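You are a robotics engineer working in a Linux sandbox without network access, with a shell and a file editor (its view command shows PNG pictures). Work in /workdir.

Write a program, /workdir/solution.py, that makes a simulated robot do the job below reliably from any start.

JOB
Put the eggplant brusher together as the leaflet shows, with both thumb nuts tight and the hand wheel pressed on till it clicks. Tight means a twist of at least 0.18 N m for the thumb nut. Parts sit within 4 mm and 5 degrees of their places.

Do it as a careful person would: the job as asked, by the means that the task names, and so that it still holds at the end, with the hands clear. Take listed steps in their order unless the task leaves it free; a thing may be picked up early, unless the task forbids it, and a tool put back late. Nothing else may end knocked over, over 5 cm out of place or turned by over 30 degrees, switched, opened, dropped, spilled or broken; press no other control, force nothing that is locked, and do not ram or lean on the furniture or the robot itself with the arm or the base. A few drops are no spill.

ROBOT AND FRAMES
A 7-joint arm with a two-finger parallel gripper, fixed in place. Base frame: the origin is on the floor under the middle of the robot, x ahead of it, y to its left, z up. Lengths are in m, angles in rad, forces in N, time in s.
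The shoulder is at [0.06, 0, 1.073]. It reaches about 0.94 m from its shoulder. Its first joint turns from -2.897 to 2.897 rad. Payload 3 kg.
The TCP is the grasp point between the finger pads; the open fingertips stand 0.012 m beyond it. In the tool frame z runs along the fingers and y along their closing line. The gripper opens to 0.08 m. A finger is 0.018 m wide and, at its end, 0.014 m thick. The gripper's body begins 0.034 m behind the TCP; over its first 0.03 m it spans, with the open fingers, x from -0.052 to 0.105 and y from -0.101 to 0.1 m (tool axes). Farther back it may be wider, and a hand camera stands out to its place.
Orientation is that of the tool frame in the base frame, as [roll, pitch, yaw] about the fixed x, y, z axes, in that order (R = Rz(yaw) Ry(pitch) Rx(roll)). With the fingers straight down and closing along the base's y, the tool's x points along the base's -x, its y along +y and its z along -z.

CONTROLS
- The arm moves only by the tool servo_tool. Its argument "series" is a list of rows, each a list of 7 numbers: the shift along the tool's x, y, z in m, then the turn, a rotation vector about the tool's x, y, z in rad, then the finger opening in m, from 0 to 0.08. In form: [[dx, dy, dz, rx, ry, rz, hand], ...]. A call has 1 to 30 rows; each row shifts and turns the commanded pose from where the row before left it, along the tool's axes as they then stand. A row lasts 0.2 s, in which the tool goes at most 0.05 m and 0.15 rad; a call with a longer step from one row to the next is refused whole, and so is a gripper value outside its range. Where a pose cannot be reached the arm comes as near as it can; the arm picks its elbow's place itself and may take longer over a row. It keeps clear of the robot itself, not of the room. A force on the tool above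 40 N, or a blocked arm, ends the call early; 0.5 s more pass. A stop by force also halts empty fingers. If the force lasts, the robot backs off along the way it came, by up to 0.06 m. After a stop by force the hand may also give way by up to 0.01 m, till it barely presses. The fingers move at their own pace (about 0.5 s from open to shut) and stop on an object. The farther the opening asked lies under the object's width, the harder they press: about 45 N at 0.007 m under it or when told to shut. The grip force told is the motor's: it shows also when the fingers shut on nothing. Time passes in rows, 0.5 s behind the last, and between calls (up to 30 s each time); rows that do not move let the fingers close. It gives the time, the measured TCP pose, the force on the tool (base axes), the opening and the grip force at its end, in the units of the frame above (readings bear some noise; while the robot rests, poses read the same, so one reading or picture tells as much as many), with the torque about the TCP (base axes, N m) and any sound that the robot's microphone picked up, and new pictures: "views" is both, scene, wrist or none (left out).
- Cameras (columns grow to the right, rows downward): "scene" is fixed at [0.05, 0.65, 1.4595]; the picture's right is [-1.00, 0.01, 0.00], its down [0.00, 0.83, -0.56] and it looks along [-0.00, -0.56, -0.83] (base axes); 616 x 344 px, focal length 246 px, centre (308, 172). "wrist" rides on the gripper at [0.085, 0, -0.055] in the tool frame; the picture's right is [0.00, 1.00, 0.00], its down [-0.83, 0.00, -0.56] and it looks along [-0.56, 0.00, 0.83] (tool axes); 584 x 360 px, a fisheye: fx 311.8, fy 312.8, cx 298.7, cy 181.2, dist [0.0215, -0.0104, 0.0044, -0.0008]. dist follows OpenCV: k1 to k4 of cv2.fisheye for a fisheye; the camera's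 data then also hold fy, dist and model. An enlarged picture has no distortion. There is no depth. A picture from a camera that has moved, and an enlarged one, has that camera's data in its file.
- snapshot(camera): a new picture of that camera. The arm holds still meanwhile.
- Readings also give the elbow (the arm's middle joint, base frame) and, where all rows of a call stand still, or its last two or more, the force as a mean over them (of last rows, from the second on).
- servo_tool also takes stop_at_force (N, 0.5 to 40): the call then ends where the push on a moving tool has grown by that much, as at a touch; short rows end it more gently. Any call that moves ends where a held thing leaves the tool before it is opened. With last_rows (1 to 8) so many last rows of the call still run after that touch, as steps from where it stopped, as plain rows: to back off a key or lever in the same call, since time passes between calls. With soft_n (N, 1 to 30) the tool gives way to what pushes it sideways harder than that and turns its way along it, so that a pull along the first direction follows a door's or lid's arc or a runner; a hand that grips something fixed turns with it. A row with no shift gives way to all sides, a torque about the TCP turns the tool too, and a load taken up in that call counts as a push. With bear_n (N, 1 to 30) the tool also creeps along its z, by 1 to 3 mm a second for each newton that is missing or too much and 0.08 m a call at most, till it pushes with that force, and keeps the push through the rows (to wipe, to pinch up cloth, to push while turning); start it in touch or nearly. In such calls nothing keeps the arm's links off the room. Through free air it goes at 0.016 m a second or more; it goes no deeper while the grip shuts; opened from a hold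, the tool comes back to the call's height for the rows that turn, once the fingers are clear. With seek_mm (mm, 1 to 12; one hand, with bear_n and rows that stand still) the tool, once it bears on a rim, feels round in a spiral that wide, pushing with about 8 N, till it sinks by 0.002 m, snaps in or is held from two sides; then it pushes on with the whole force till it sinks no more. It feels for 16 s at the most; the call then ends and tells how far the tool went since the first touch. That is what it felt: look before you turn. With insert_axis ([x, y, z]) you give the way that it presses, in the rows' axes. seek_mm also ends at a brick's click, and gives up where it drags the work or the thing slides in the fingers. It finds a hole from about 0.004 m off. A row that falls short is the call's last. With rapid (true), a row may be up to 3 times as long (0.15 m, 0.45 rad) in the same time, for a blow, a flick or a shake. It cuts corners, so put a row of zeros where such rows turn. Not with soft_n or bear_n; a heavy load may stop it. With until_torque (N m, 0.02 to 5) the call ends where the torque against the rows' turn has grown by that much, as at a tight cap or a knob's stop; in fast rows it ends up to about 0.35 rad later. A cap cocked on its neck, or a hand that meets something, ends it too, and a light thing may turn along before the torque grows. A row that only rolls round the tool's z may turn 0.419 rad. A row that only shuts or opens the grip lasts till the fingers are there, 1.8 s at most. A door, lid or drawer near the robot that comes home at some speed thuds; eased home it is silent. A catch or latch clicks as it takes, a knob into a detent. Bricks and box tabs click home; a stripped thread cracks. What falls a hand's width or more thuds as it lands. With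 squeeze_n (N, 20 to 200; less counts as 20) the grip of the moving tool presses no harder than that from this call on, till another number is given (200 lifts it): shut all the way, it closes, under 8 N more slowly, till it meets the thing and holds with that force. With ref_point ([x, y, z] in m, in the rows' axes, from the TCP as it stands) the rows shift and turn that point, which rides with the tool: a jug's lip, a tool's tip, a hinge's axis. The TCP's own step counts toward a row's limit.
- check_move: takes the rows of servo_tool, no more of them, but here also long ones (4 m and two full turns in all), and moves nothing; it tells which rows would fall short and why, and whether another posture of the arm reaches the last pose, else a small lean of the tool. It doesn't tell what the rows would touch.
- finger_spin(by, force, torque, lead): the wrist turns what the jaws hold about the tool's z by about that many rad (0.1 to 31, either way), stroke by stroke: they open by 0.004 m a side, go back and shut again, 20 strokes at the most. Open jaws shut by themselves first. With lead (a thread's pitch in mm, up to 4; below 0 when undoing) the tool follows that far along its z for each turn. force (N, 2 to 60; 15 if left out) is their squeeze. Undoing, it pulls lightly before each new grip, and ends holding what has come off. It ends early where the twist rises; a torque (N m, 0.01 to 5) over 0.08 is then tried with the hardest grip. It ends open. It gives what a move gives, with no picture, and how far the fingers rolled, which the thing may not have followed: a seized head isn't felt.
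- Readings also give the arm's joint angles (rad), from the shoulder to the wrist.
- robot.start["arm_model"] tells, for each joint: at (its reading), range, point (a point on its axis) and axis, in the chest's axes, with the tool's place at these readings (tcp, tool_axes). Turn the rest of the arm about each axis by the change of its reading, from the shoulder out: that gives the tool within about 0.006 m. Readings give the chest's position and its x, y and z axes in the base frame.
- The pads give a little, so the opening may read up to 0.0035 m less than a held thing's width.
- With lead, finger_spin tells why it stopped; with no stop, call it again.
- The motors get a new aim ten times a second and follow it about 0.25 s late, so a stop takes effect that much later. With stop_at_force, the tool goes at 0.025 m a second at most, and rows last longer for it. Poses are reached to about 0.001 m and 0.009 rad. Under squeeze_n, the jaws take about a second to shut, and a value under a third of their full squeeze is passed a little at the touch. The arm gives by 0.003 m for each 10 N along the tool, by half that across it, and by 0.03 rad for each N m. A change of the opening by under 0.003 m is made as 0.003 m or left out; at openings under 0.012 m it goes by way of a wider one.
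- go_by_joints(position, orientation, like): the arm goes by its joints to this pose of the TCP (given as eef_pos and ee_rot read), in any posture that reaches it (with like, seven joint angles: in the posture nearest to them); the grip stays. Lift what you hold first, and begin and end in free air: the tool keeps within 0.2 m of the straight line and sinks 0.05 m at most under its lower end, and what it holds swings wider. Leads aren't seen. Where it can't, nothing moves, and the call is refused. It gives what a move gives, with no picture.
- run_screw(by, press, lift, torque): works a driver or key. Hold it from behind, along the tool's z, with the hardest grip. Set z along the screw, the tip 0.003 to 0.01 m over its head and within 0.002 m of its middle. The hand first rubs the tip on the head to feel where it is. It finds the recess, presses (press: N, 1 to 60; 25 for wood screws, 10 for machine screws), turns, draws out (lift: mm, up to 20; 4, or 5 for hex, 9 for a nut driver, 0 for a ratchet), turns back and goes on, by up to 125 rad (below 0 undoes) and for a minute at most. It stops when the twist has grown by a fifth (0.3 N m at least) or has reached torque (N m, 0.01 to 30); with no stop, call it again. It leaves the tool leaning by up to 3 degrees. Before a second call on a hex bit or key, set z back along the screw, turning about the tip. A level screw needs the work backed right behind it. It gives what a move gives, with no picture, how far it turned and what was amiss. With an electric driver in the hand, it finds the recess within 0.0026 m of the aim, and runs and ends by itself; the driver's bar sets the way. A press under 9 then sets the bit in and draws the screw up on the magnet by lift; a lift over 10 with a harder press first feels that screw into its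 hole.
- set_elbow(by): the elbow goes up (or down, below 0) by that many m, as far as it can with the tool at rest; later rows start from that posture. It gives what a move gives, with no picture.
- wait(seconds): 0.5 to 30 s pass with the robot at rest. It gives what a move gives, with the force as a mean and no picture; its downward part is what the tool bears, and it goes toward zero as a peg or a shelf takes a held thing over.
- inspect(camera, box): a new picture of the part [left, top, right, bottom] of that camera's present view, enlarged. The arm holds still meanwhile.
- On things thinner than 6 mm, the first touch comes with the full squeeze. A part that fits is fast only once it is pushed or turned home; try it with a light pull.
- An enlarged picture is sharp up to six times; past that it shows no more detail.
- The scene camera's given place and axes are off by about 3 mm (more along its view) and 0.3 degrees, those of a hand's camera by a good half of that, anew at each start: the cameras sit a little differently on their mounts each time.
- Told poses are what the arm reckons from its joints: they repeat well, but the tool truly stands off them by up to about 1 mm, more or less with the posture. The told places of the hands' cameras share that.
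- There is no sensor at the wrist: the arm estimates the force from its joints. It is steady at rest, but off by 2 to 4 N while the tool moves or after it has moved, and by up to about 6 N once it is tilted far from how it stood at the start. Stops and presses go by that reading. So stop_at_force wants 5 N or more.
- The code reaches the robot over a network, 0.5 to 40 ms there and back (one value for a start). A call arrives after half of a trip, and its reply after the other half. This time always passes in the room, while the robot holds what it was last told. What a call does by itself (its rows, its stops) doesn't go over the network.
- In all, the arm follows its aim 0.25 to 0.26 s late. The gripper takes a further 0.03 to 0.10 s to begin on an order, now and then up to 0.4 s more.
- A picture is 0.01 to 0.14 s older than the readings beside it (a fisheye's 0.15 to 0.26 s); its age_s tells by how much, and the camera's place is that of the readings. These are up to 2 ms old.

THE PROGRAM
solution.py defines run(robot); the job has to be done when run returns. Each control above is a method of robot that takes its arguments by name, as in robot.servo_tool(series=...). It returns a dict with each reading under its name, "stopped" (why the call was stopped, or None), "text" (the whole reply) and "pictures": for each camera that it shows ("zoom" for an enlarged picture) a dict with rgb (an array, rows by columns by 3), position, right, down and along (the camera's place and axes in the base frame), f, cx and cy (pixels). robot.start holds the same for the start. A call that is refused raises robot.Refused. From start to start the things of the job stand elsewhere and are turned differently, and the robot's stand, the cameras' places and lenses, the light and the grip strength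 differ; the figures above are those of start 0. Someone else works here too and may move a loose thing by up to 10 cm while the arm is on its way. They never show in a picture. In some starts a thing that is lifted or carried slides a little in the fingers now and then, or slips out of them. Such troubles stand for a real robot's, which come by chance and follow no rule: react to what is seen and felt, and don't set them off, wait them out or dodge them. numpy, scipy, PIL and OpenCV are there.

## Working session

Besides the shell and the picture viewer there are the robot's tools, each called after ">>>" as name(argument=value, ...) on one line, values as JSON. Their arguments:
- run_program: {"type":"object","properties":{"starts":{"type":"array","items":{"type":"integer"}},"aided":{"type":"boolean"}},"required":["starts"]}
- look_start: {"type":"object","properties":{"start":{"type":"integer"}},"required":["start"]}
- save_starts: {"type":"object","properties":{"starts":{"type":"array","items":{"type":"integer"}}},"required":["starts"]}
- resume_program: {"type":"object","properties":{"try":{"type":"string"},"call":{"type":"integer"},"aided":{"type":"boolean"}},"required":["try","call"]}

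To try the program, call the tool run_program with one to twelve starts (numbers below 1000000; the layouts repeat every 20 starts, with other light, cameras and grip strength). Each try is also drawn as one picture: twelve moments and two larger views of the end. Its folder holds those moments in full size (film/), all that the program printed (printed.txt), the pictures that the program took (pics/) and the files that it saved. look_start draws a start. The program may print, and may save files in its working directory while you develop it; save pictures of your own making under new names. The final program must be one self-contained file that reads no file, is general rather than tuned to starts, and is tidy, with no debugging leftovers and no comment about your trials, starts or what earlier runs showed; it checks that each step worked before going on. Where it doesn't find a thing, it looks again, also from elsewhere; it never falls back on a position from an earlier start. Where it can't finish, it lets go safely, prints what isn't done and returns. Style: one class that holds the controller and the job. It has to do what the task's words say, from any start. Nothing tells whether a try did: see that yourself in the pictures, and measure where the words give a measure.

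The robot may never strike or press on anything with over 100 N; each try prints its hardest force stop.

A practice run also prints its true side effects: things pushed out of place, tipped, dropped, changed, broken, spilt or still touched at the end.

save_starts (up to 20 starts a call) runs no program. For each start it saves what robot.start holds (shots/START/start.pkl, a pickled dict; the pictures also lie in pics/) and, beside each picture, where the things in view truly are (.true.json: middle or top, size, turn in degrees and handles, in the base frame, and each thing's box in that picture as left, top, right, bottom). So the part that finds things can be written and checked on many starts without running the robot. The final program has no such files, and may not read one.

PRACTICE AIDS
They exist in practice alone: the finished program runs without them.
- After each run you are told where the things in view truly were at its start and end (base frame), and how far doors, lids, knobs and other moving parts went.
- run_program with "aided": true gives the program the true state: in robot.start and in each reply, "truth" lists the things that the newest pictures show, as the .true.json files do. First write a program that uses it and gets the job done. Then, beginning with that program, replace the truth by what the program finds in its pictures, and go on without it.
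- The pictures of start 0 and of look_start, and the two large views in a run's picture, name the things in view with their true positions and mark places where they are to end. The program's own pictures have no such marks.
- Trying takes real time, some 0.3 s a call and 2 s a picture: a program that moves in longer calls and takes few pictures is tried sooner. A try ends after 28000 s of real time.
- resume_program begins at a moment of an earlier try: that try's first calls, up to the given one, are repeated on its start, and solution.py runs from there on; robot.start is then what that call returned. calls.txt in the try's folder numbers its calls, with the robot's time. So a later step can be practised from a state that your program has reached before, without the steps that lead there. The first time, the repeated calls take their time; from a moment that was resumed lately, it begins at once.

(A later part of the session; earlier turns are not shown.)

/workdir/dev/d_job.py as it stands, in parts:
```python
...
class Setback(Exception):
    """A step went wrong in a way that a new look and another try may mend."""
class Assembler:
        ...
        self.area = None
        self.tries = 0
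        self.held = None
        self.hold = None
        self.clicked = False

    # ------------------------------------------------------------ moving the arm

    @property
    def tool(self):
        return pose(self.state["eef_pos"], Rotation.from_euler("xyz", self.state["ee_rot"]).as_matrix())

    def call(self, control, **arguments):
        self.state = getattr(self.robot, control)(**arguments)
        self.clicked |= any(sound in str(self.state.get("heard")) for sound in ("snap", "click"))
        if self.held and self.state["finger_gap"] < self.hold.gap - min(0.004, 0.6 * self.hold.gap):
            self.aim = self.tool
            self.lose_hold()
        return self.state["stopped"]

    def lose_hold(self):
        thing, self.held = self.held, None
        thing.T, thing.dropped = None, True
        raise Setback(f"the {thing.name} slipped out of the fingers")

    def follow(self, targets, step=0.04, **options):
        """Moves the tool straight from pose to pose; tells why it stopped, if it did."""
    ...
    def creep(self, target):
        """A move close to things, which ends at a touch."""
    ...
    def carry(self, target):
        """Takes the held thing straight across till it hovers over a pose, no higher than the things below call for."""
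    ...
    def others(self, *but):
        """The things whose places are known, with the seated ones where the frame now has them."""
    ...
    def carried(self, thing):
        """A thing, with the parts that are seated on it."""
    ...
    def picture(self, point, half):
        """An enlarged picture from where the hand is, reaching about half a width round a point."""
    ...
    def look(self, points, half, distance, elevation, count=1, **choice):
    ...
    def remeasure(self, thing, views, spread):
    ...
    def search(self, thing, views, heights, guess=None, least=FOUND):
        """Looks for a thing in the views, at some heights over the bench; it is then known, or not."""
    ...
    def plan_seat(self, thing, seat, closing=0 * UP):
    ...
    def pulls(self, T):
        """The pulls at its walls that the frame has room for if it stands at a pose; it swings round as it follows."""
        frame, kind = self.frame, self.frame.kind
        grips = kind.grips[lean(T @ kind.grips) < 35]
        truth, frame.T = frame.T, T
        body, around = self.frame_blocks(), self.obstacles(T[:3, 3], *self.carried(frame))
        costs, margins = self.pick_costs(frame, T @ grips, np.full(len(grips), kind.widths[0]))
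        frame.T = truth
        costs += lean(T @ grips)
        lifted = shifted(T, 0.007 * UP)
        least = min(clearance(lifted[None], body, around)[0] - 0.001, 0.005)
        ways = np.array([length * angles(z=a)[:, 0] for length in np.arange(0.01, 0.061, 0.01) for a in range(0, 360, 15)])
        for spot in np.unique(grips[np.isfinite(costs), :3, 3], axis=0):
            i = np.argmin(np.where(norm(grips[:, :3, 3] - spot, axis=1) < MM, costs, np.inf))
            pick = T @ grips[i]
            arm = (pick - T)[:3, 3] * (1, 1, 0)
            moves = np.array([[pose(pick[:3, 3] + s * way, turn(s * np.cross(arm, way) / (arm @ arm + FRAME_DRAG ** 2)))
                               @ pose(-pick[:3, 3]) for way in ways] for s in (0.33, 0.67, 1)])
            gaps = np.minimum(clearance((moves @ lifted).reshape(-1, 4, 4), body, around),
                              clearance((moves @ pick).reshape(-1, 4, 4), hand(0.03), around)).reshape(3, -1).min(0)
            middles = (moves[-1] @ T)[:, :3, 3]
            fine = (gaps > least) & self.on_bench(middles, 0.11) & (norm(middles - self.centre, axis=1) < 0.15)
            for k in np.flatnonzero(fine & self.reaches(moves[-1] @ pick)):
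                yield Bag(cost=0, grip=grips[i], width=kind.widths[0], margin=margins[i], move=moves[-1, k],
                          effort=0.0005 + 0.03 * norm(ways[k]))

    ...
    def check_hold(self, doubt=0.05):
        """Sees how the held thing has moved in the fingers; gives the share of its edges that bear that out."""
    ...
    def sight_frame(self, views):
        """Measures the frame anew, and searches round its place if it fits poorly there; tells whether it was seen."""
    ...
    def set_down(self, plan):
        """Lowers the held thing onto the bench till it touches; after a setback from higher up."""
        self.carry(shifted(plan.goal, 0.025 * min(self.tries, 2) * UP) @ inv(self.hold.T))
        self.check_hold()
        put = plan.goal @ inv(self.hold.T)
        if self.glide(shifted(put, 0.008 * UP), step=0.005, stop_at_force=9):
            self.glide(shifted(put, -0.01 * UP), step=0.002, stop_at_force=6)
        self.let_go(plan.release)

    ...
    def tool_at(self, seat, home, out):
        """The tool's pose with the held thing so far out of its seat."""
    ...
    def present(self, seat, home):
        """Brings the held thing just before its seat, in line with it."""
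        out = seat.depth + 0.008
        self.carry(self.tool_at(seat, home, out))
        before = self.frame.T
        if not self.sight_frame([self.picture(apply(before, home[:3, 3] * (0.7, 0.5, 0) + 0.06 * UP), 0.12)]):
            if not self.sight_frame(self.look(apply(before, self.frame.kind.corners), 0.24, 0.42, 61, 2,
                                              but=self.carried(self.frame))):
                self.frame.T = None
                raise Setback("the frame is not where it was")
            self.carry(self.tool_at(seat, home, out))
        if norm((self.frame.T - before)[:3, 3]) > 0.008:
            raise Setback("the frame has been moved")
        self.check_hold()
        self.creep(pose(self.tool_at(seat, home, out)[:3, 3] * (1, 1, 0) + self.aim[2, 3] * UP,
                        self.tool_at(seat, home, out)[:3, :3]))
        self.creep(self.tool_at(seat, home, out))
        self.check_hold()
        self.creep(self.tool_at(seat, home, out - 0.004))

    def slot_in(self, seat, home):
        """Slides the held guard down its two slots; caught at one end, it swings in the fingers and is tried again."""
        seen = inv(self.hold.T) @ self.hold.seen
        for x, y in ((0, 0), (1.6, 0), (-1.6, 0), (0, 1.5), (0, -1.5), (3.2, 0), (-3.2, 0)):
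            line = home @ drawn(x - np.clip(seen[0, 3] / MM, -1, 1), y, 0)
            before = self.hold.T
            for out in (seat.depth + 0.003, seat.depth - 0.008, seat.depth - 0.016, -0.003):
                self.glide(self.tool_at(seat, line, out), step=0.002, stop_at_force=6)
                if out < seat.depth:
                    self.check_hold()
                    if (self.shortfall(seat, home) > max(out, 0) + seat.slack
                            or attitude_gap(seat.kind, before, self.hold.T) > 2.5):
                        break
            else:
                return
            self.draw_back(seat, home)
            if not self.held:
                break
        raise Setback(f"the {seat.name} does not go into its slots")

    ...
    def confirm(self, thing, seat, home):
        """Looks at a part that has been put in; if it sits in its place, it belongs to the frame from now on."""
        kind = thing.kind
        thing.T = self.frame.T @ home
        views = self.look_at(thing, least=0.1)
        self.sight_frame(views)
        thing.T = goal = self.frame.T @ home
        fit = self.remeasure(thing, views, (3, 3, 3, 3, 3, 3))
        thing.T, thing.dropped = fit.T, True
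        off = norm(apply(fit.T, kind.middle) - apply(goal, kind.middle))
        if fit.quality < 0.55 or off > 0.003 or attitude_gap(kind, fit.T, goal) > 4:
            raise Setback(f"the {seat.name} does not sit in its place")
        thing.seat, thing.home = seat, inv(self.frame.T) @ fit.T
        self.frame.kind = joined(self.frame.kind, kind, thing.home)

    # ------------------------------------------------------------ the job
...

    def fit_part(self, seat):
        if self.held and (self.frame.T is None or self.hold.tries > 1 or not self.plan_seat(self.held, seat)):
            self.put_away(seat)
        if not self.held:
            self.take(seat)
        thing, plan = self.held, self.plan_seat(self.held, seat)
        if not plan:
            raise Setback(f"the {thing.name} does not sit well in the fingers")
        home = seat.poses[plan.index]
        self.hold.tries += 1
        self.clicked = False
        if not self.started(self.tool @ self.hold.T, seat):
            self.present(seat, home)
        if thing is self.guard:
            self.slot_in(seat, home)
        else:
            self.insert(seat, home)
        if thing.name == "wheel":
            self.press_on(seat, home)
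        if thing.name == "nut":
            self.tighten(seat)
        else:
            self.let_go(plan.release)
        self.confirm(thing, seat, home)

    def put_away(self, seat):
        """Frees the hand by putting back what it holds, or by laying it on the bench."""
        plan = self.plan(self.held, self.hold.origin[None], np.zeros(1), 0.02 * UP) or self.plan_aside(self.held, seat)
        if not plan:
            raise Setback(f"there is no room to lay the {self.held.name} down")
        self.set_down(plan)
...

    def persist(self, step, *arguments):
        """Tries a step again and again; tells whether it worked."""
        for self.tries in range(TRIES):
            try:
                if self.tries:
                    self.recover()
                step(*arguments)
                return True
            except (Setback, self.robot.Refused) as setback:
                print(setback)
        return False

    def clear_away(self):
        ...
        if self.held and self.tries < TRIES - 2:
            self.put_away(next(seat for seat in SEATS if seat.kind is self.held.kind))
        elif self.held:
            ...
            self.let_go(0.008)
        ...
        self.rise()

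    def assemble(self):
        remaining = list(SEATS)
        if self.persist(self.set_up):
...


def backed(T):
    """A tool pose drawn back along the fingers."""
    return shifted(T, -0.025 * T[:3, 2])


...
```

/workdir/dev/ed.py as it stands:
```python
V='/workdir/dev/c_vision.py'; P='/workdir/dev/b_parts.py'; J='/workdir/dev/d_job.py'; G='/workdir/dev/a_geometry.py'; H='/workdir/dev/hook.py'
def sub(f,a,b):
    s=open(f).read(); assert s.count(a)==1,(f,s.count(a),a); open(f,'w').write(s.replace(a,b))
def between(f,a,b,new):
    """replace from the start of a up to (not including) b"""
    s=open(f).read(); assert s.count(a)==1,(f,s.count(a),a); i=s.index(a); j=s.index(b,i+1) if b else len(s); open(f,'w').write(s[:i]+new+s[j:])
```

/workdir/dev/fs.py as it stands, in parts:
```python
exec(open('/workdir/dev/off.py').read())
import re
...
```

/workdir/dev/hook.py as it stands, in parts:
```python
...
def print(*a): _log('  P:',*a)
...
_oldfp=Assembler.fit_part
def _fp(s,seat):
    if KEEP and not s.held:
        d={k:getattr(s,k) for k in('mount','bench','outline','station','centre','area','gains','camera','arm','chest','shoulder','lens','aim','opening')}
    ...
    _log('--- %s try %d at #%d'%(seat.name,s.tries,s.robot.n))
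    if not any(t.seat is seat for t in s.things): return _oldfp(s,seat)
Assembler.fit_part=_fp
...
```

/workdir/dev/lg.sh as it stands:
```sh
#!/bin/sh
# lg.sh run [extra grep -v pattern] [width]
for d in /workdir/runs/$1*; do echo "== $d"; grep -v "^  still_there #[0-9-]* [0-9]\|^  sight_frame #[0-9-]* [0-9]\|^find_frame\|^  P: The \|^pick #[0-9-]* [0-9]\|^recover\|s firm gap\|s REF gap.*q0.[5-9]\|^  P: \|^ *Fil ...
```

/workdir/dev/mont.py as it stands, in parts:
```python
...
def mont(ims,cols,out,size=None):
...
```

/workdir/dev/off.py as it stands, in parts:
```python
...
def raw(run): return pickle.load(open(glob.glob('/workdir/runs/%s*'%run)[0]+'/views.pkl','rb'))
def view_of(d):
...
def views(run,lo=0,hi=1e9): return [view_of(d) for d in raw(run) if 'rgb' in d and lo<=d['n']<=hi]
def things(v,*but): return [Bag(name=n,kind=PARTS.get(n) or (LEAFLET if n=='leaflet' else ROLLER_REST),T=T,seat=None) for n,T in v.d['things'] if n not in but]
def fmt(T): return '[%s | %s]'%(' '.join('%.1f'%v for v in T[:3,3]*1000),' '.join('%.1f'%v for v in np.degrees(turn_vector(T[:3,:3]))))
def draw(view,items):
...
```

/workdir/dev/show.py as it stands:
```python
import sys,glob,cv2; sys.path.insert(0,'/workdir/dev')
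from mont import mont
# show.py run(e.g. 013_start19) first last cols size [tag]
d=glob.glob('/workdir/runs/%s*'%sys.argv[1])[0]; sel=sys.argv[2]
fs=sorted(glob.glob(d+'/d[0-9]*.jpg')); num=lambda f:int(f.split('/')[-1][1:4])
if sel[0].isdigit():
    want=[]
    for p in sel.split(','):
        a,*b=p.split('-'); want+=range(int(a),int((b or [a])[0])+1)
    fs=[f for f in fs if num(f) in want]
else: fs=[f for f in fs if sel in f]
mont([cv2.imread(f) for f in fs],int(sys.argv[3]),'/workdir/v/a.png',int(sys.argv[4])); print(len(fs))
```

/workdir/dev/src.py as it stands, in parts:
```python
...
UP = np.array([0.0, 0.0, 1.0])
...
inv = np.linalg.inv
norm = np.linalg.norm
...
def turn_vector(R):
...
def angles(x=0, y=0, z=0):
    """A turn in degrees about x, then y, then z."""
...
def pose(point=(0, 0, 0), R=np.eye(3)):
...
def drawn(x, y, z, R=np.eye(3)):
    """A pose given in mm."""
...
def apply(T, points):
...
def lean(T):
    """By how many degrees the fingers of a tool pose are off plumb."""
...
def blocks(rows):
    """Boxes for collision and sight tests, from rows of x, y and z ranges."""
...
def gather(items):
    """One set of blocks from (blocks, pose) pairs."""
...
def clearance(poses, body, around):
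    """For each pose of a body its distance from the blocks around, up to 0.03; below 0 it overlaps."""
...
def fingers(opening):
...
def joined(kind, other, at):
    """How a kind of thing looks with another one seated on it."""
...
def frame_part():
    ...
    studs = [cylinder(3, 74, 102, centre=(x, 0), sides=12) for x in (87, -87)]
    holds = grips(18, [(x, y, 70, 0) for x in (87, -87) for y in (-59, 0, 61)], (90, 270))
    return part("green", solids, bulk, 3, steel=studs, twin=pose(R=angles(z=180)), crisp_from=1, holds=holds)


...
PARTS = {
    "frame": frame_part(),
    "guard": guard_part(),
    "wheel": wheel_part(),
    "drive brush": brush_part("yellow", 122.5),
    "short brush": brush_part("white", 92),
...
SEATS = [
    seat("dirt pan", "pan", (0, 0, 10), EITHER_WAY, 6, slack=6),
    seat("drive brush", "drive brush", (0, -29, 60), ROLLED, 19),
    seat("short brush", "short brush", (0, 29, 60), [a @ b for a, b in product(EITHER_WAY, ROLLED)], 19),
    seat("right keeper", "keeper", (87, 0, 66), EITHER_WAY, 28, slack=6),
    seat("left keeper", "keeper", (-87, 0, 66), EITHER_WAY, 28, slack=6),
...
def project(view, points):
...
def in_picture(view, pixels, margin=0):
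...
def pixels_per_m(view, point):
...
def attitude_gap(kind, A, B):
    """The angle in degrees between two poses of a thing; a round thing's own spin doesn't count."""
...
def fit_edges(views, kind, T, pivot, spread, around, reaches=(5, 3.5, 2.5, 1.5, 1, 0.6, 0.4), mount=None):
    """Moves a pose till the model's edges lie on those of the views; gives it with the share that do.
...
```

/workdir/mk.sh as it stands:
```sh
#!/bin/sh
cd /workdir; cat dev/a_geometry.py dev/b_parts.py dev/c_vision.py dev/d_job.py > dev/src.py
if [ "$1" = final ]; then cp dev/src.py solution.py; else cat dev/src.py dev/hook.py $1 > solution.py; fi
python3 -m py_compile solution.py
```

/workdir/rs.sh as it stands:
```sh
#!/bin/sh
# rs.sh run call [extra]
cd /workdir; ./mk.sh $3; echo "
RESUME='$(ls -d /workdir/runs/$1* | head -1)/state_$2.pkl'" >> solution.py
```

```bash
cd /workdir; dev/lg.sh 051_start343 'locate\|plan_' 130 | sed -n '/right keeper try 0/,$p' | head -70; grep -B4 -A3 "STOP.*force\|STOP.*40" runs/051_start34[28]/log.txt | cut -c16-200
```

```text
--- right keeper try 0 at #156
insert #184-185 short 1.2 force [-0.9, -0.2, -0.4]
confirm #188-195 right keeper [-0.2 -0.2 0.6 | 0.7 0.3 0.4] q0.85 f0.81 seen 1.84 d43
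--- left keeper try 0 at #195
shift_frame #202-222 [618.7 462.1 741.1 | -0.0 -0.0 -132.2]
shift_frame #229-249 [590.6 464.7 741.2 | -0.0 -0.1 -140.4]
shift_frame #256-276 [585.4 464.7 741.2 | -0.0 -0.0 -141.0]
set_down #294-302 
insert #330-331 short 1.8 force [-0.6, 0.2, -1.2]
confirm #334-341 left keeper [0.0 0.9 -0.0 | 0.7 1.0 0.2] q0.84 f0.68 seen 1.91 d73
--- right thumb nut try 0 at #341
insert #369-370 short 7.1 force [-0.3, 0.8, -0.7]
 #371 finger_spin: fingers rolled: 16.406 / strokes: 6 / j [ 1.16 0.56 -0.44 1.96 0.38 0.7 2.06] z 0.8475 gap 38.7
 #373 finger_spin: fingers rolled: 17.279 / strokes: 7 / j [ 1.18 0.57 -0.46 1.96 0.4 0.68 2.08] z 0.8447 gap 38.7
 #375 finger_spin STOP the twist at the wrist rose to the torque asked for
 #375 finger_spin: fingers rolled: 4.119 / strokes: 4 / j [ 0.9 0.52 -0.17 1.98 0.14 0.64 1. ] z 0.8439 gap 39.0
tighten #370-376 
confirm #376-384 right thumb nut [-0.1 0.2 0.0 | 1.1 -0.0 0.0] q0.94 f0.89 seen 1.37 d83
--- left thumb nut try 0 at #384
set_down #402-411 
 #442 servo_tool STOP stopped in row 3: it sank and bears again, or is held from two sides; the commanded pose is now the measured
 #442 servo_tool: the tool went since the first touch: [-0.0034, -0.0019, 0.0]
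insert #440-443 short 6.9 force [-1.2, 1.2, -1.2]
 #444 finger_spin: fingers rolled: 16.232 / strokes: 6 / j [ 0.87 1.1 -0.27 0.94 0.27 1.14 1.87] z 0.8456 gap 41.6
 #445 finger_spin: fingers rolled: 15.533 / strokes: 6 / j [ 0.8 1.09 -0.15 0.95 0.16 1.12 1.73] z 0.8425 gap 41.6
 #446 finger_spin: fingers rolled: 10.472 / strokes: 8 / j [ 0.65 1.09 0.13 0.96 -0.13 1.11 0.01] z 0.8408 gap 41.3
 #447 finger_spin STOP the twist at the wrist rose to the torque asked for
 #447 finger_spin: fingers rolled: 0.681 / strokes: 2 / j [ 0.63 1.09 0.16 0.95 -0.16 1.12 -0.17] z 0.8405 gap 41.1
tighten #443-448 
confirm #448-456 left thumb nut [0.0 0.0 0.2 | -0.6 -0.2 0.0] q0.93 f0.90 seen 1.91 d98
--- hand wheel try 0 at #456
shift_frame #463-483 [579.8 490.4 741.2 | -0.0 0.0 -158.6]
 #514 servo_tool: heard: snap
insert #513-514 short -1.6 force [-2.9, -1.5, -2.5]
press_on #514-515 short -1.5 force [-2.5, -1.5, -2.5] heard None
confirm #518-525 hand wheel [-1.1 -0.5 -0.4 | 0.0 -0.6 -0.2] q0.81 f0.92 seen 1.97 d113
--- splash guard try 0 at #525
 DROP at row 12 of 15
--- splash guard try 1 at #544
survey #544-554 fra:1 gua:3 boa:7 pac:1 pac:1 d120
drag #561-572 
pry #579-595 
slot_in #605-615 short 3.1
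confirm #618-625 splash guard [0.2 -0.3 -0.6 | 0.2 -0.2 -0.1] q0.90 f0.94 seen 1.63 d136
calls 625 cpu 132
42/log.txt---- left thumb nut try 0 at #364
42/log.txt-locate #364-371 2.6s nut tilt 0.0 z -0.0 err [-0.4 -0.4 -0. ] d84
42/log.txt-plan_seat #371-371 0.6s nut cost 0 lean 0/0 at [ 0.  0. 16.] margin 12.0/8.0
42/log.txt-  still_there #374-376 0.1s [0.1 0.6 -0.1 | -0.0 0.0 0.0]q0.75 f0.65 seen 0.98 d85
42/log.txt:   #379 servo_tool STOP stopped in row 2: the force on the tool passed its limit at 40 N (the readings are from after the stop); the commanded pose is now the measured one
42/log.txt-  check_hold #379-381 0.2s REF gap 24.3 [-1.6 -0.0 0.2 | 0.8 -0.1 -0.0] q1.00 d86
42/log.txt-  sight_frame #386-386 0.1s [-0.2 0.9 0.0 | -0.0 -0.0 -0.0]q0.80 f0.86 seen 0.70 d87
42/log.txt-  check_hold #386-388 0.3s firm gap 24.3 [-0.0 0.0 0.0 | 0.2 -0.2 -0.0] q1.00 d88

48/log.txt-set_down #330-339 0.5s 
48/log.txt-locate #339-346 2.8s nut tilt 0.0 z -0.0 err [1.5 0.3 0.5] d78
48/log.txt-plan_seat #346-346 0.7s nut cost 0 lean 0/0 at [ 0.  0. 16.] margin 12.0/8.0
48/log.txt-  still_there #349-351 0.1s [-0.7 -0.3 -0.1 | 0.0 -0.0 -0.0]q0.71 f0.77 seen 0.98 d79
48/log.txt:   #354 servo_tool STOP stopped in row 1: the force on the tool passed its limit at 40 N (the readings are from after the stop); the commanded pose is now the measured one
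48/log.txt-  check_hold #354-356 0.2s REF gap 24.5 [-1.4 0.1 1.0 | 0.6 -0.3 0.0] q0.97 d80
48/log.txt-  sight_frame #360-360 0.1s [-0.1 -0.0 -0.0 | 0.0 -0.0 -0.0]q0.81 f0.21 seen 0.17 d81
48/log.txt-  check_hold #360-362 0.3s firm gap 24.5 [0.1 0.0 0.3 | 0.1 0.0 0.0] q1.00 d82
```

```bash
cd /workdir; python3 dev/show.py 051_start343 42,43,82,83,97,98,112,113,135,136 5 390
```

```text
10
```

View /workdir/v/a.png

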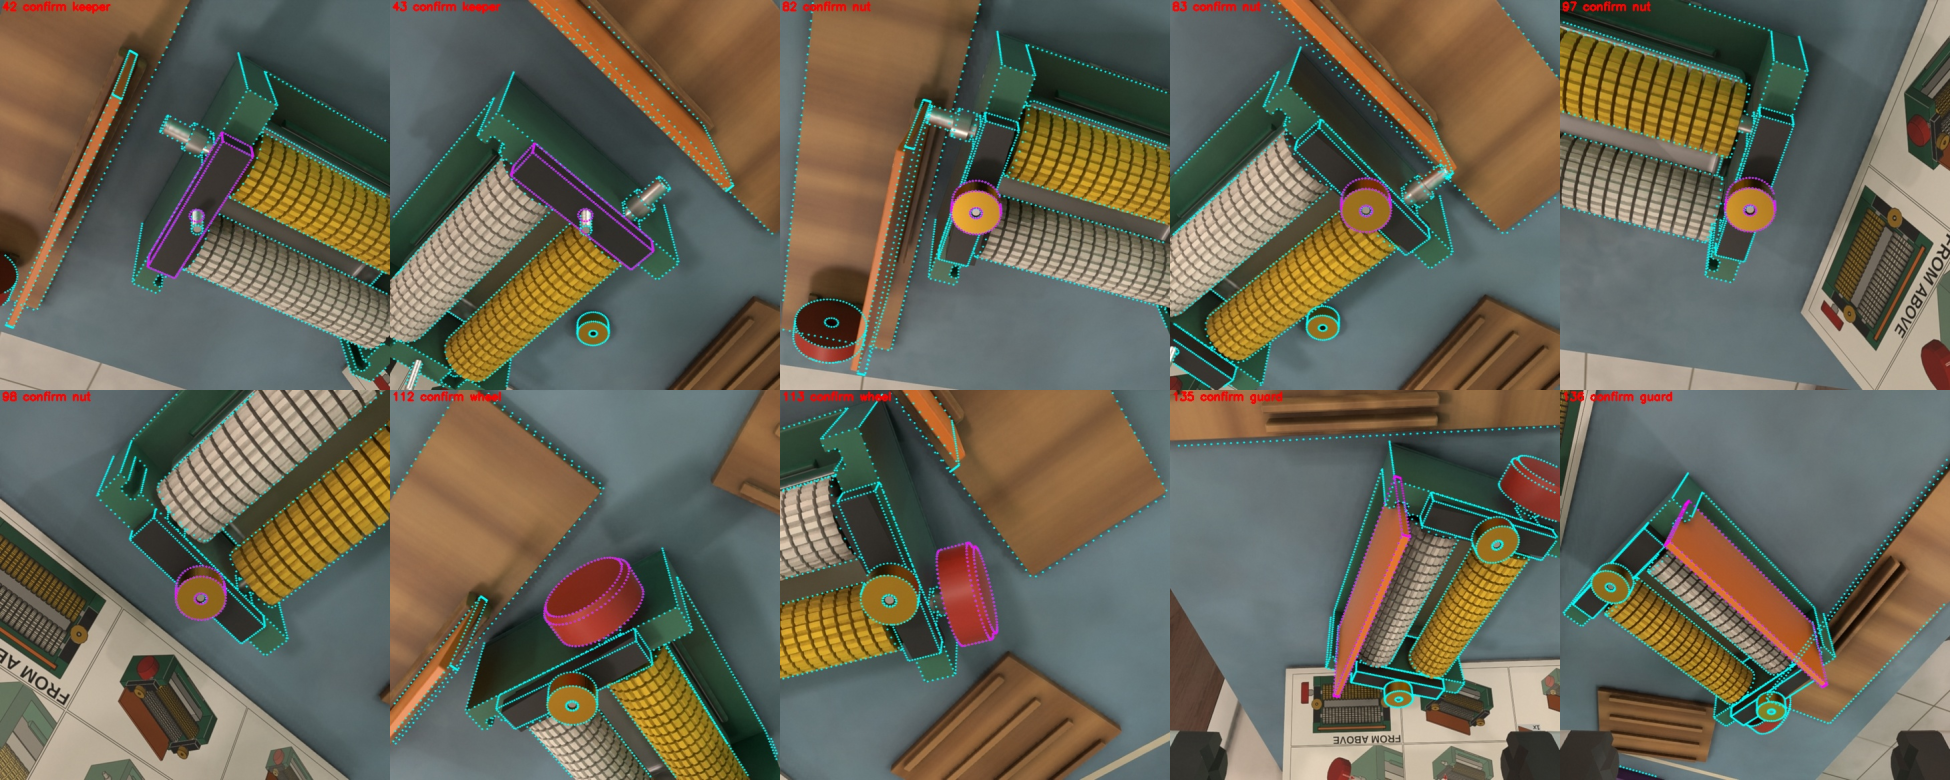

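```bash
cd /workdir; cat > dev/kp.py <<'E'
exec(open('/workdir/dev/off.py').read())
run=sys.argv[1]; ims=[]
for v in views(run,190):
    fr=[T for n,T in v.d['things'] if n=='frame']
    if not fr: continue
    home=fr[0]@drawn(87,0,66); c=apply(home,[0,0,.014]); u=project(v,c)
    if not in_picture(v,u,30) or v.d['held']: continue
    k=PARTS['keeper']; ar=[(t.kind.blocks,t.T) for t in things(v,'keeper','frame')]
    T,q=fit_edges([v],k,home,home,(2,2,.3,.3,.3,6),ar)
    if pixels_per_m(v,c)<1800: continue
    print(v.d['n'],fmt(inv(home)@T),'q%.2f'%q)
    r=int(.06*pixels_per_m(v,c)); im=cv2.getRectSubPix(draw(v,[(k,home,(255,0,255))]),(2*r,2*r),tuple(map(float,u))); im=cv2.resize(im,(380,380)); cv2.putText(im,str(v.d['n']),(3,18),0,.7,(0,0,255),2); ims.append(im)
mont(ims[:15],5,'/workdir/v/a.png',380)
E
python3 dev/kp.py 051_start343
```

```text
192 [0.3 0.2 -0.1 | -0.1 -0.0 0.1] q0.94
195 [-0.0 -0.0 -0.1 | 0.1 0.0 -0.0] q0.82
207 [-0.5 -0.0 -0.1 | 0.0 -0.0 0.2] q0.85
219 [2.5 -1.9 -0.1 | -0.0 0.0 0.2] q0.90
222 [2.5 -2.3 0.0 | 0.0 0.0 0.2] q0.88
234 [-0.7 -0.5 -0.0 | 0.0 -0.0 0.4] q0.83
246 [-1.7 4.9 0.0 | -0.1 -0.0 3.8] q0.87
249 [-0.7 4.6 -0.0 | -0.0 0.0 0.9] q0.54
261 [-1.3 -0.6 -0.1 | 0.0 -0.0 3.9] q0.96
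273 [-0.9 2.7 0.0 | -0.0 -0.0 0.0] q0.49
276 [-0.8 3.2 -0.0 | -0.0 0.0 -0.1] q0.51
381 [-0.1 0.4 -0.0 | -0.1 0.0 4.4] q0.76
384 [-0.4 0.5 -0.1 | 0.1 0.0 4.4] q0.79
468 [0.5 -0.4 0.0 | -0.0 0.0 2.0] q0.60
480 [-0.5 0.3 -0.0 | -0.0 0.0 4.4] q0.85
483 [-0.6 -0.3 -0.0 | 0.0 -0.0 4.6] q0.93
522 [-0.5 0.2 -0.1 | -0.1 0.1 4.6] q0.91
525 [-0.8 0.3 -0.1 | 0.1 -0.0 4.4] q0.86
529 [-0.8 -0.3 -0.0 | 0.0 0.0 4.4] q0.92
537 [-0.0 0.0 0.0 | 0.0 0.0 0.0] q0.00
622 [-1.3 0.3 -0.1 | 0.1 0.0 4.4] q0.90
```

View /workdir/v/a.png

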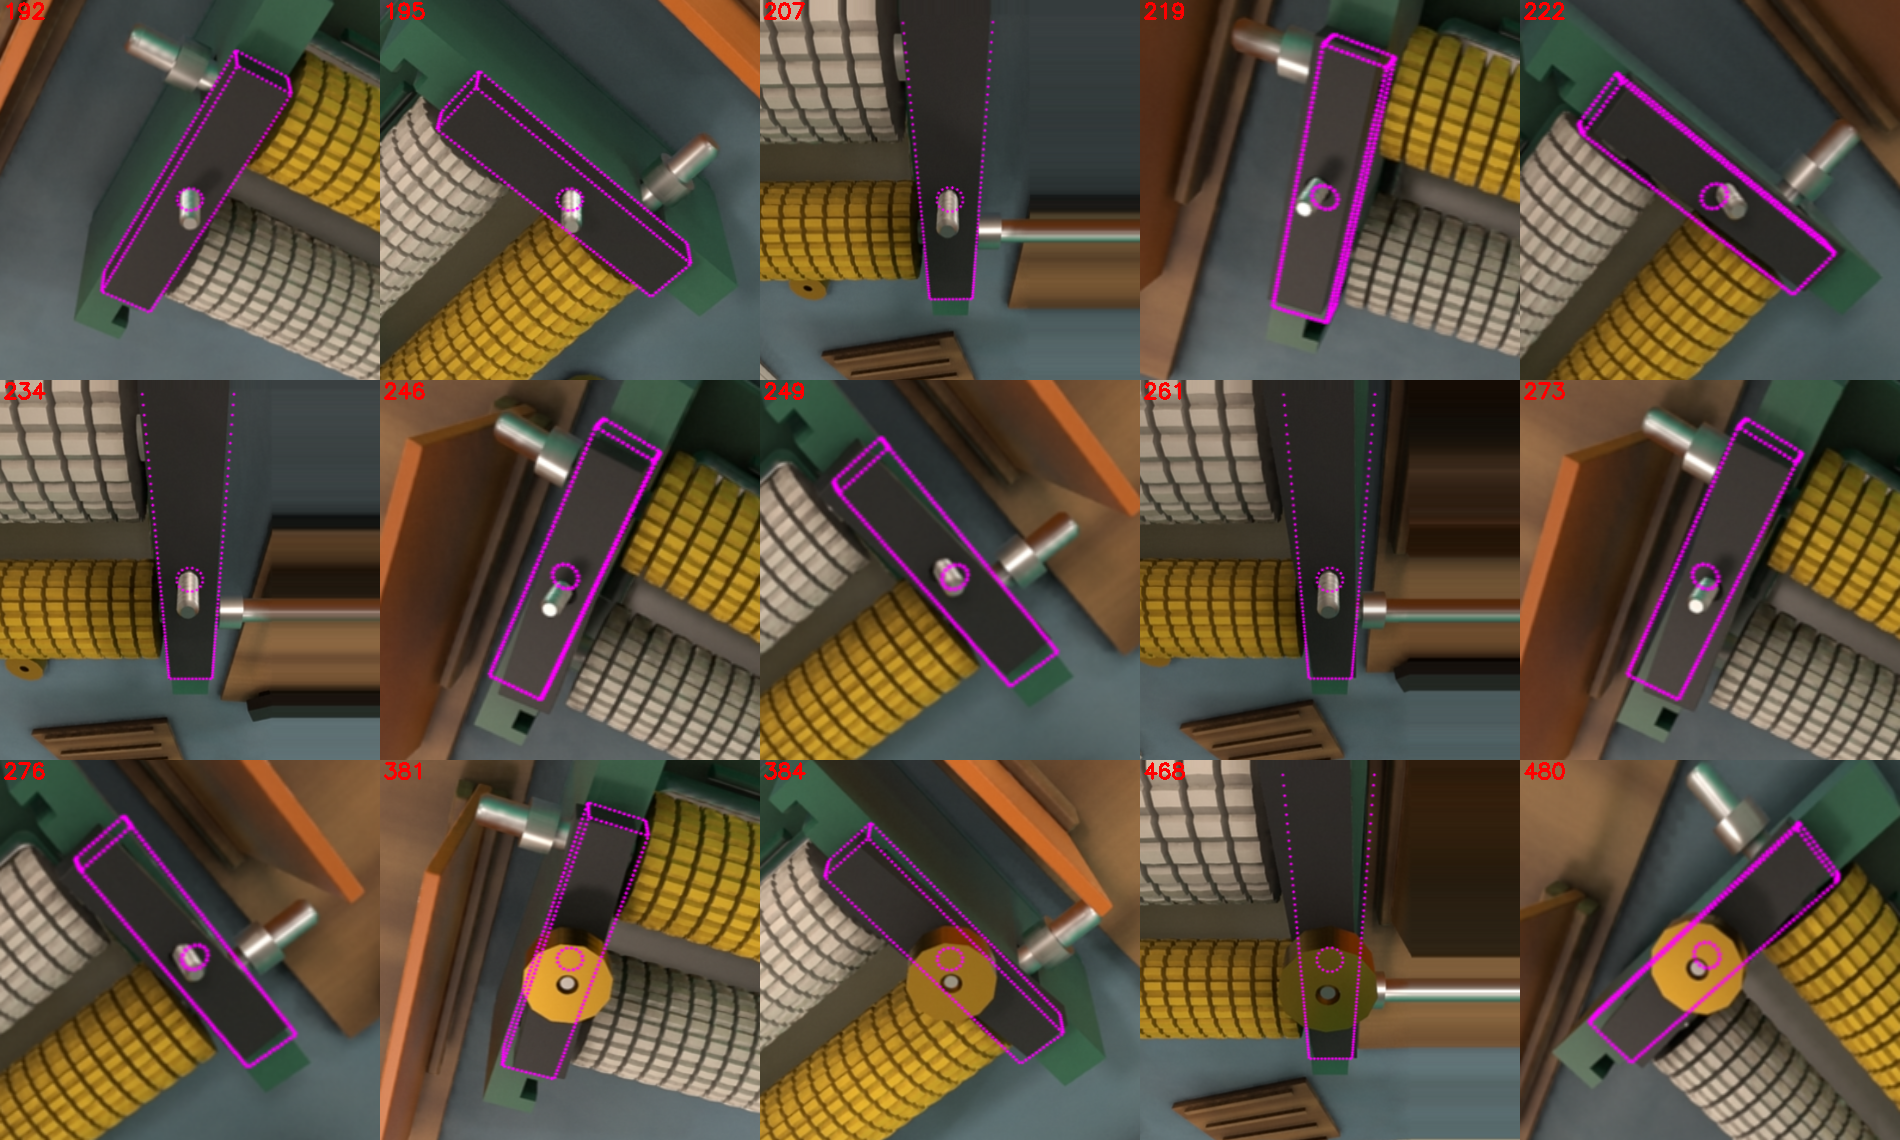

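```bash
cd /workdir; grep "plan_pull" runs/051_start343/log.txt | cut -c1-150; python3 - <<'E'
exec(open('/workdir/dev/off.py').read())
for d in raw('051_start343'):
    if d['n'] in (207,234,261,468):
        F=[T for n,T in d['things'] if n=='frame'][0]; t=inv(F)@d['tool']; print(d['n'],np.round(t[:3,3]*1000),np.round(t[:3,2],2),np.round(t[:3,0],2))
E
grep -h "plan_pull" runs/04[2-9]*/log.txt runs/05*/log.txt | grep -o "at \[.*" | sort | uniq -c | sort -rn | head -30 | cut -c1-100
```

```text
plan_pull #202-202 4.3s leeway 8.9 at [ 87. -59.  70.] move [3.4 8.5 0.0 | -0.0 -0.0 6.0]
plan_pull #229-229 0.9s leeway 5.3 at [ 87. -59.  70.] move [17.9 -27.2 -0.0 | -0.0 0.0 -8.3]
plan_pull #256-256 1.0s leeway 10.8 at [ 87. -59.  70.] move [6.9 -6.6 -0.0 | -0.0 -0.0 -1.0]
plan_pull #463-463 0.6s leeway 5.5 at [ 87. -59.  70.] move [-15.5 -22.6 0.0 | -0.0 -0.0 -17.9]
207 [ 87. -53. 134.] [-0.   -0.26 -0.97] [ 0.01  0.97 -0.26]
234 [ 88. -52. 134.] [-0.   -0.26 -0.97] [-0.    0.97 -0.26]
261 [ 87. -52. 134.] [-0.01 -0.26 -0.97] [ 0.    0.97 -0.26]
468 [ 87. -52. 134.] [-0.   -0.26 -0.97] [ 0.    0.97 -0.26]
      4 at [ 87. -59.  70.] move [-40.0 39.1 0.2 | 0.0 -0.0 6.6]
      1 at [87. 61. 70.] move [51.8 27.6 0.0 | 0.0 -0.0 -4.8]
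      1 at [87. 61. 70.] move [49.3 34.2 -0.0 | -0.0 0.0 -0.2]
      1 at [87. 61. 70.] move [49.3 34.1 -0.0 | -0.0 0.0 -0.3]
      1 at [87. 61. 70.] move [-51.1 -27.3 -0.0 | -0.0 -0.0 4.7]
      1 at [87. 61. 70.] move [-42.3 -25.7 0.0 | -0.0 0.0 2.2]
      1 at [87. 61. 70.] move [-42.3 -19.1 -0.1 | -0.0 0.0 5.8]
      1 at [87. 61. 70.] move [-34.0 -19.8 -0.0 | -0.0 0.0 2.2]
      1 at [87. 61. 70.] move [-33.7 -14.4 0.0 | -0.0 0.0 5.1]
      1 at [87. 61. 70.] move [-31.6 -9.1 0.0 | 0.0 -0.0 7.2]
      1 at [87. 61. 70.] move [-31.6 -9.0 0.0 | 0.0 -0.0 7.2]
      1 at [87. 61. 70.] move [-3.1 -16.8 0.0 | -0.0 -0.0 -8.1]
      1 at [87. 61. 70.] move [-3.0 -16.8 -0.0 | -0.0 0.0 -8.1]
      1 at [-87.  61.  70.] move [5.9 -28.3 -0.0 | -0.0 -0.0 13.2]
      1 at [-87.  61.  70.] move [5.9 -28.2 -0.0 | 0.0 -0.0 13.2]
      1 at [-87.  61.  70.] move [16.5 -26.2 0.0 | -0.0 -0.0 8.1]
      1 at [-87.  61.  70.] move [-51.7 21.8 -0.1 | -0.0 0.0 8.0]
      1 at [-87.  61.  70.] move [-34.2 19.7 0.0 | 0.0 0.0 2.3]
      1 at [-87.  61.  70.] move [-32.4 -1.7 0.0 | 0.0 -0.0 13.4]
      1 at [-87.  61.  70.] move [-28.9 26.2 -0.0 | -0.0 -0.0 -3.3]
      1 at [-87.  61.  70.] move [-10.9 13.7 0.0 | -0.0 0.0 -3.3]
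      1 at [-87.  61.  70.] move [-10.9 13.7 -0.0 | 0.0 -0.0 -3.3]
      1 at [-87.  61.  70.] move [-10.2 37.1 0.0 | -0.0 0.0 -16.3]
      1 at [ 87. -59.  70.] move [6.9 -6.6 -0.0 | -0.0 -0.0 -1.0]
      1 at [ 87. -59.  70.] move [3.4 8.5 0.0 | -0.0 -0.0 6.0]
      1 at [ 87. -59.  70.] move [3.4 8.5 -0.0 | 0.0 0.0 6.0]
      1 at [ 87. -59.  70.] move [17.9 -27.2 -0.0 | -0.0 0.0 -8.3]
      1 at [ 87. -59.  70.] move [17.8 -27.2 0.0 | -0.0 -0.0 -8.3]
      1 at [ 87. -59.  70.] move [-40.2 39.1 0.2 | 0.0 -0.0 6.5]
      1 at [ 87. -59.  70.] move [-40.1 39.1 0.2 | 0.0 -0.0 6.6]
```

```bash
cd /workdir; cat > dev/kq.py <<'E'
exec(open('/workdir/dev/off.py').read())
import re
out=[]
for d in sorted(sum((glob.glob('/workdir/runs/%s*'%r) for r in sys.argv[1:]),[])):
    run=d.split('/')[-1]; R=raw(run); log=open(d+'/log.txt').read()
    for side,x in(('right',87),('left',-87)):
        m=re.search(r'--- %s thumb nut try 0.*?sight_frame #(\d+)'%side,log,re.S)
        if not m: continue
        n=int(m[1]); i=[k for k,r in enumerate(R) if r['n']==n]
        if not i: continue
        v=view_of(R[i[0]]); F=dict(R[i[0]+1]['things'])['frame']; home=F@drawn(x,0,66); k=PARTS['keeper']
        ar=[(t.kind.blocks,t.T) for t in things(v,'keeper','frame')]
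        res=[]
        for yaw in (0,5,-5):
            H=home@pose(R=angles(z=yaw))
            T,q=fit_edges([v],k,H,H,(1,1,.3,.3,.3,6),ar); res.append((np.degrees(turn_vector((inv(home)@T)[:3,:3]))[2],q))
        out.append(np.ravel(res))
        if abs(res[0][0])>1.5 or res[0][1]<.6 or max(abs(res[1][0]),abs(res[2][0]))>1.5: print(run,side,np.round(res,2).ravel())
print(len(out),np.percentile(np.array(out)[:,1],[0,10,50]))
E
export OMP_NUM_THREADS=1; python3 dev/kq.py 051 047 042
```

```text
042_start303 right [3.11 0.89 3.12 0.89 3.1  0.89]
047_start310 left [ 0.39  0.84  0.4   0.84 -2.46  0.45]
051_start343 right [ 4.49  0.92  4.51  0.92 -2.8   0.48]
70 [0.63005782 0.75257383 0.8693461 ]
```

```bash
cd /workdir; python3 - <<'E'
exec(open('dev/ed.py').read())
sub(P,'for y in (-59, 0, 61)]','for y in (-61, 0, 61)]')
sub(J,'''        grips = kind.grips[lean(T @ kind.grips) < 35]
        truth, frame.T = frame.T, T
''','''        grips = kind.grips[lean(T @ kind.grips) < 35]
        for thing in self.carried(frame)[1:]:  # the pads must shut on the wall alone
            grips = grips[clearance(grips, blocks(fingers(0)), gather([(thing.kind.blocks, thing.home)])) > 0.003]
        truth, frame.T = frame.T, T
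''')
between(J,'''        before = self.frame.T
        if not self.sight_frame([self.picture''','''        self.check_hold()
        self.creep(pose(''','''        before = self.frame.T
        views = [self.picture(apply(before, home[:3, 3] * (0.7, 0.5, 0) + 0.06 * UP), 0.12)]
        if not self.sight_frame(views):
            views = self.look(apply(before, self.frame.kind.corners), 0.24, 0.42, 61, 2, but=self.carried(self.frame))
            if not self.sight_frame(views):
                self.frame.T = None
                raise Setback("the frame is not where it was")
            self.carry(self.tool_at(seat, home, out))
        if norm((self.frame.T - before)[:3, 3]) > 0.008:
            raise Setback("the frame has been moved")
        if self.held.name == "nut":
            self.check_keeper(views, home)
''')
sub(J,'''    def slot_in(self, seat, home):''','''    def check_keeper(self, views, home):
        """The keeper that a nut is to clamp has to lie square still; if not, it counts as loose again."""
        keeper = min((t for t in self.others() if t.name == "keeper"), key=lambda t: norm((t.home - home)[:3, 3]))
        fit = self.remeasure(keeper, views, (1, 1, 0.3, 0.3, 0.3, 6))
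        if fit.quality < 0.4 or min(attitude_gap(keeper.kind, fit.T, T) for T in self.frame.T @ keeper.seat.poses) > 2.5:
            self.note_seat(keeper, None)
            raise Setback("a keeper has been knocked askew")

    def slot_in(self, seat, home):''')
sub(J,'''        thing.seat, thing.home = seat, inv(self.frame.T) @ fit.T
        self.frame.kind = joined(self.frame.kind, kind, thing.home)
''','''        self.note_seat(thing, seat)

    def note_seat(self, thing, seat):
        """Makes a part belong to the frame, also in how that looks, or with no seat counts it as loose again."""
        thing.seat, thing.home = seat, inv(self.frame.T) @ thing.T
        self.frame.kind = PARTS["frame"]
        for seated in self.carried(self.frame)[1:]:
            self.frame.kind = joined(self.frame.kind, seated.kind, seated.home)
''')
sub(J,'''    def fit_part(self, seat):
        if self.held and (self.frame.T is None or self.hold.tries > 1 or not self.plan_seat(self.held, seat)):
            self.put_away(seat)
''','''    @property
    def open_seats(self):
        return [seat for seat in SEATS if not any(t.seat is seat for t in self.things)]

    def fit_part(self):
        """Puts in the next part that the leaflet calls for."""
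        seat = self.open_seats[0]
        if self.held and (self.held.kind is not seat.kind or self.frame.T is None or self.hold.tries > 1
                          or not self.plan_seat(self.held, seat)):
            self.put_away()
''')
sub(J,'''        self.confirm(thing, seat, home)

    def put_away(self, seat):
        """Frees the hand by putting back what it holds, or by laying it on the bench."""
''','''        self.confirm(thing, seat, home)
        print(f"The {seat.name} is in place.")

    def put_away(self):
        """Frees the hand by putting back what it holds, or by laying it on the bench."""
        seat = next(seat for seat in self.open_seats if seat.kind is self.held.kind)
''')
sub(J,'''    def persist(self, step, *arguments):''','''    def persist(self, step):''')
sub(J,'''                step(*arguments)''','''                step()''')
sub(J,'''self.put_away(next(seat for seat in SEATS if seat.kind is self.held.kind))''','''self.put_away()''')
between(J,'''        remaining = list(SEATS)''','''

def backed(T)''','''        going = self.persist(self.set_up)
        for _ in range(len(SEATS) + 4):  # with a few to spare for parts that are put in twice
            going = going and bool(self.open_seats) and self.persist(self.fit_part)
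        self.persist(self.clear_away)
        undone = ", ".join(seat.name for seat in self.open_seats)
        print(f"Not done: {undone}" if undone else "The brusher is assembled.")
''')
sub(H,'''def _fp(s,seat):
''','''def _fp(s):
    seat=s.open_seats[0]
''')
sub(H,'''    if not any(t.seat is seat for t in s.things): return _oldfp(s,seat)''','''    return _oldfp(s)''')
E
ls runs/051_start343/state*; ./rs.sh 051_start343 341; cat dev/sim3.py; cat dev/sim.py
```

```text
runs/051_start343/state_117.pkl
runs/051_start343/state_156.pkl
runs/051_start343/state_195.pkl
runs/051_start343/state_341.pkl
runs/051_start343/state_384.pkl
runs/051_start343/state_39.pkl
runs/051_start343/state_456.pkl
runs/051_start343/state_525.pkl
runs/051_start343/state_544.pkl
runs/051_start343/state_78.pkl
exec(open('/workdir/dev/sim.py').read().split("if __name__")[0])
RUNS=['036_start28%d'%i for i in range(10)]+['031_start250','031_start251','031_start252','035_start273','035_start274','036_start275','035_start276','036_start277','035_start278','035_start279']
def turned(i,rot):
    a=first(RUNS[i]); 
    back=np.cross(UP,a.leaflet.T[:3,0]); back=unit(back*(1,1,0)); base=np.degrees(np.arctan2(back[1],back[0]))-90
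    yaw=np.degrees(np.arctan2(a.frame.T[1,0],a.frame.T[0,0])); rel=(yaw-base+45)%90-45
    a.frame.T=pose(a.frame.T[:3,3],angles(z=base+rel+rot)); 
    for t in a.things[3:]:
        if t.T is not None and clearance(shifted(t.T,.003*UP)[None],t.kind.blocks,gather([(a.frame.kind.blocks,a.frame.T)]))[0]<.003:
            t.T=resting(t.kind,levelled(t.kind,t.T)[:3,:3],a.free_spots(t)[0],a.bench)
    for k in range(20):
        if clearance(shifted(a.frame.T,.003*UP)[None],a.frame.kind.blocks,gather([(t.kind.blocks,t.T) for t in (a.board,a.guard)]))[0]>.004: break
        a.frame.T=shifted(a.frame.T,.003*back)
    a.station=a.frame.T; a.centre=a.frame.T[:3,3]; return a
if __name__=='__main__':
    rot=int(sys.argv[1]); lo=int(sys.argv[2]) if len(sys.argv)>2 else 0
    for i in (map(int,sys.argv[2:]) if len(sys.argv)>2 else range(20)):
        a=turned(i,rot); r=norm((a.frame.T[:3,3]-a.shoulder)[:2]); out=[]
        for s in SEATS:
            for a.tries in (0,):
                x=solve(a,s)
                if x[-1].startswith('ok'): break
                for t in a.things: t.trail=[]
            if not x[-1].startswith('ok'): out.append('FAIL '+s.name+' '+' '.join(x[-2:])); break
            if a.tries or any('shift' in y for y in x): out.append('%s(t%d): %s'%(s.name,a.tries,' '.join(x)))
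        print(rot,i,'r%.3f'%r,'moved %.0f/%.0f'%(norm((a.frame.T-a.station)[:3,3])*1000,attitude_gap(a.frame.kind,a.frame.T,a.station)),out,flush=True)
exec(open('/workdir/dev/off.py').read())
def solve(a,seat,verbose=False):
    """ideal execution of take() for a seat"""
    loose=[t for t in a.things if t.kind is seat.kind and not t.seat and t.T is not None]; steps=[]
    for _ in range(10):
        t=min(loose,key=lambda t:a.urgency(t,seat)) if len(loose)>1 else loose[0]
        cost,act,p=a.next_move(t,seat)
        if not p or len(t.trail)>6: return steps+["STUCK"]
        n=act.__name__
        if n=='fetch':
            t.seat,t.home=seat,seat.poses[p.index]; return steps+['ok%.0f'%p.cost]
        if n=='shift_frame': m=inv(a.frame.T)@p.move@a.frame.T; a.frame.T=p.move@a.frame.T; steps.append('shift%s/%.0f'%(np.round(m[:2,3]*1000),np.degrees(turn_vector(m[:3,:3]))[2]))
        if n=='lay_aside': t.trail.append(apply(t.T,t.kind.middle)); t.T=resting(t.kind,levelled(t.kind,p.goal)[:3,:3],apply(p.goal,t.kind.middle),a.bench); steps.append('aside%.0f'%p.cost)
        if n=='drag': t.trail.append(apply(t.T,t.kind.middle)); t.T=shifted(t.T,p.way); steps.append('drag%.0f/%.0f'%(norm(p.way)*1000,p.cost))
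    return steps+['LOOP']
def first(run):
    return load(run,min(int(f.split('_')[-1][:-4]) for f in glob.glob(glob.glob('/workdir/runs/%s*'%run)[0]+'/state_*')))
if __name__=='__main__':
    for run in sys.argv[1:]:
        a=first(run); t0=time.time(); print(run,[' '.join(solve(a,s)) for s in SEATS],'%.0fs'%(time.time()-t0),flush=True)
```

>>> resume_program(try="051_start343", call=341, aided=true)

```text
start 343: the program ran to its end; ended at 1328 s after 247 calls; force stops 0; side effects: none; picture: runs/052_start343/film.png
truly, at the start (base frame, m): brusher frame middle [0.619, 0.47, 0.791], turned -138.0 degrees; dirt pan middle [0.733, 0.365, 0.751], turned -132.0 degrees; drive brush middle [0.402, 0.678, 0.769], turned -33.0 degrees; short brush middle [0.45, 0.628, 0.769], turned -33.0 degrees; bearing keeper middle [0.392, 0.426, 0.758], turned -20.0 degrees; bearing keeper middle [0.331, 0.531, 0.75], turned 30.0 degrees; splash guard middle [0.533, 0.338, 0.79], turned -49.0 degrees; thumb nut middle [0.562, 0.568, 0.748], turned -136.0 degrees; thumb nut middle [0.51, 0.249, 0.756], turned -177.0 degrees; hand wheel middle [0.578, 0.234, 0.775], turned -139.0 degrees; seed packet middle [0.22, 0.65, 0.749], turned -41.0 degrees
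truly, at the end (base frame, m): brusher frame middle [0.586, 0.463, 0.791], turned -141.0 degrees; dirt pan middle [0.587, 0.463, 0.761], turned -141.0 degrees; drive brush middle [0.554, 0.474, 0.801], turned 129.0 degrees; short brush middle [0.605, 0.441, 0.801], turned -51.0 degrees; bearing keeper middle [0.652, 0.521, 0.842], turned -140.0 degrees; bearing keeper middle [0.519, 0.409, 0.817], turned 43.0 degrees; splash guard middle [0.53, 0.335, 0.79], turned -49.0 degrees; thumb nut middle [0.562, 0.568, 0.748], turned -136.0 degrees; thumb nut middle [0.51, 0.248, 0.756], turned -176.0 degrees; hand wheel middle [0.578, 0.234, 0.775], turned -139.0 degrees; fittings board middle [0.495, 0.334, 0.752], turned -49.0 degrees; roller rest middle [0.421, 0.647, 0.747], turned -33.0 degrees
truly, parts that move: brown mailer right inner wall turns from 90 (shut) to 0 (open) degrees: -0 at the start, -0 to -0 on the way, -0 at the end; brown mailer right wall top turns from 90 (shut) to 0 (open) degrees: -0 at the start, -0 to -0 on the way, -0 at the end; brown mailer right back ear turns from 90 (shut) to 0 (open) degrees: 0 at the start, 0 to 0 on the way, 0 at the end; brown mailer right outer wall turns from 90 (shut) to 0 (open) degrees: -0 at the start, -0 to -0 on the way, -0 at the end; brown mailer right front ear turns from 90 (shut) to 0 (open) degrees: -0 at the start, -0 to -0 on the way, -0 at the end
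```

```bash
cd /workdir; dev/lg.sh 052 'finger_spin' 130 | head -40
```

```text
== /workdir/runs/052_start343
--- right thumb nut try 0 at #341
plan_seat #341-341 nut cost 10 lean 4/0 at [ 0. 0. 16.] margin 12.0/8.0
plan_seat #341-341 nut none
plan_seat #341-341 nut cost 0 lean 0/0 at [ 0. 0. 16.] margin 12.0/8.0
plan_aside #341-341 nut cost 29 lean 8/8 at [ 0. 1. 19.] margin 12.0/8.0
locate #341-348 nut tilt 0.0 z 8.0 err [-1. 0.5 1.2] d2
plan_seat #348-348 nut cost 0 lean 0/0 at [ 0. 0. 16.] margin 12.0/8.0
--- right keeper try 1 at #365
set_down #365-373 
locate #373-380 SETBACK the keeper is not where it was
--- right keeper try 2 at #380
survey #380-408 SETBACK not found: keeper
--- right keeper try 3 at #408
survey #408-436 SETBACK not found: keeper
--- right keeper try 4 at #436
survey #436-464 SETBACK not found: keeper
--- right keeper try 5 at #464
survey #464-492 SETBACK not found: keeper
--- right keeper try 6 at #492
survey #492-520 SETBACK not found: keeper
--- right keeper try 7 at #520
survey #520-548 SETBACK not found: keeper
--- right keeper try 8 at #548
survey #548-564 fra:1 gua:2 boa:8 whe:1 kee:19 nut:1 nut:1 pac:1 pac:1 d68
locate #564-571 SETBACK the keeper is not where it was
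--- right keeper try 9 at #571
survey #571-581 fra:1 gua:2 boa:8 whe:1 kee:15 nut:2 nut:1 pac:1 pac:2 d73
locate #581-588 SETBACK the keeper is not where it was
calls 588 cpu 432
```

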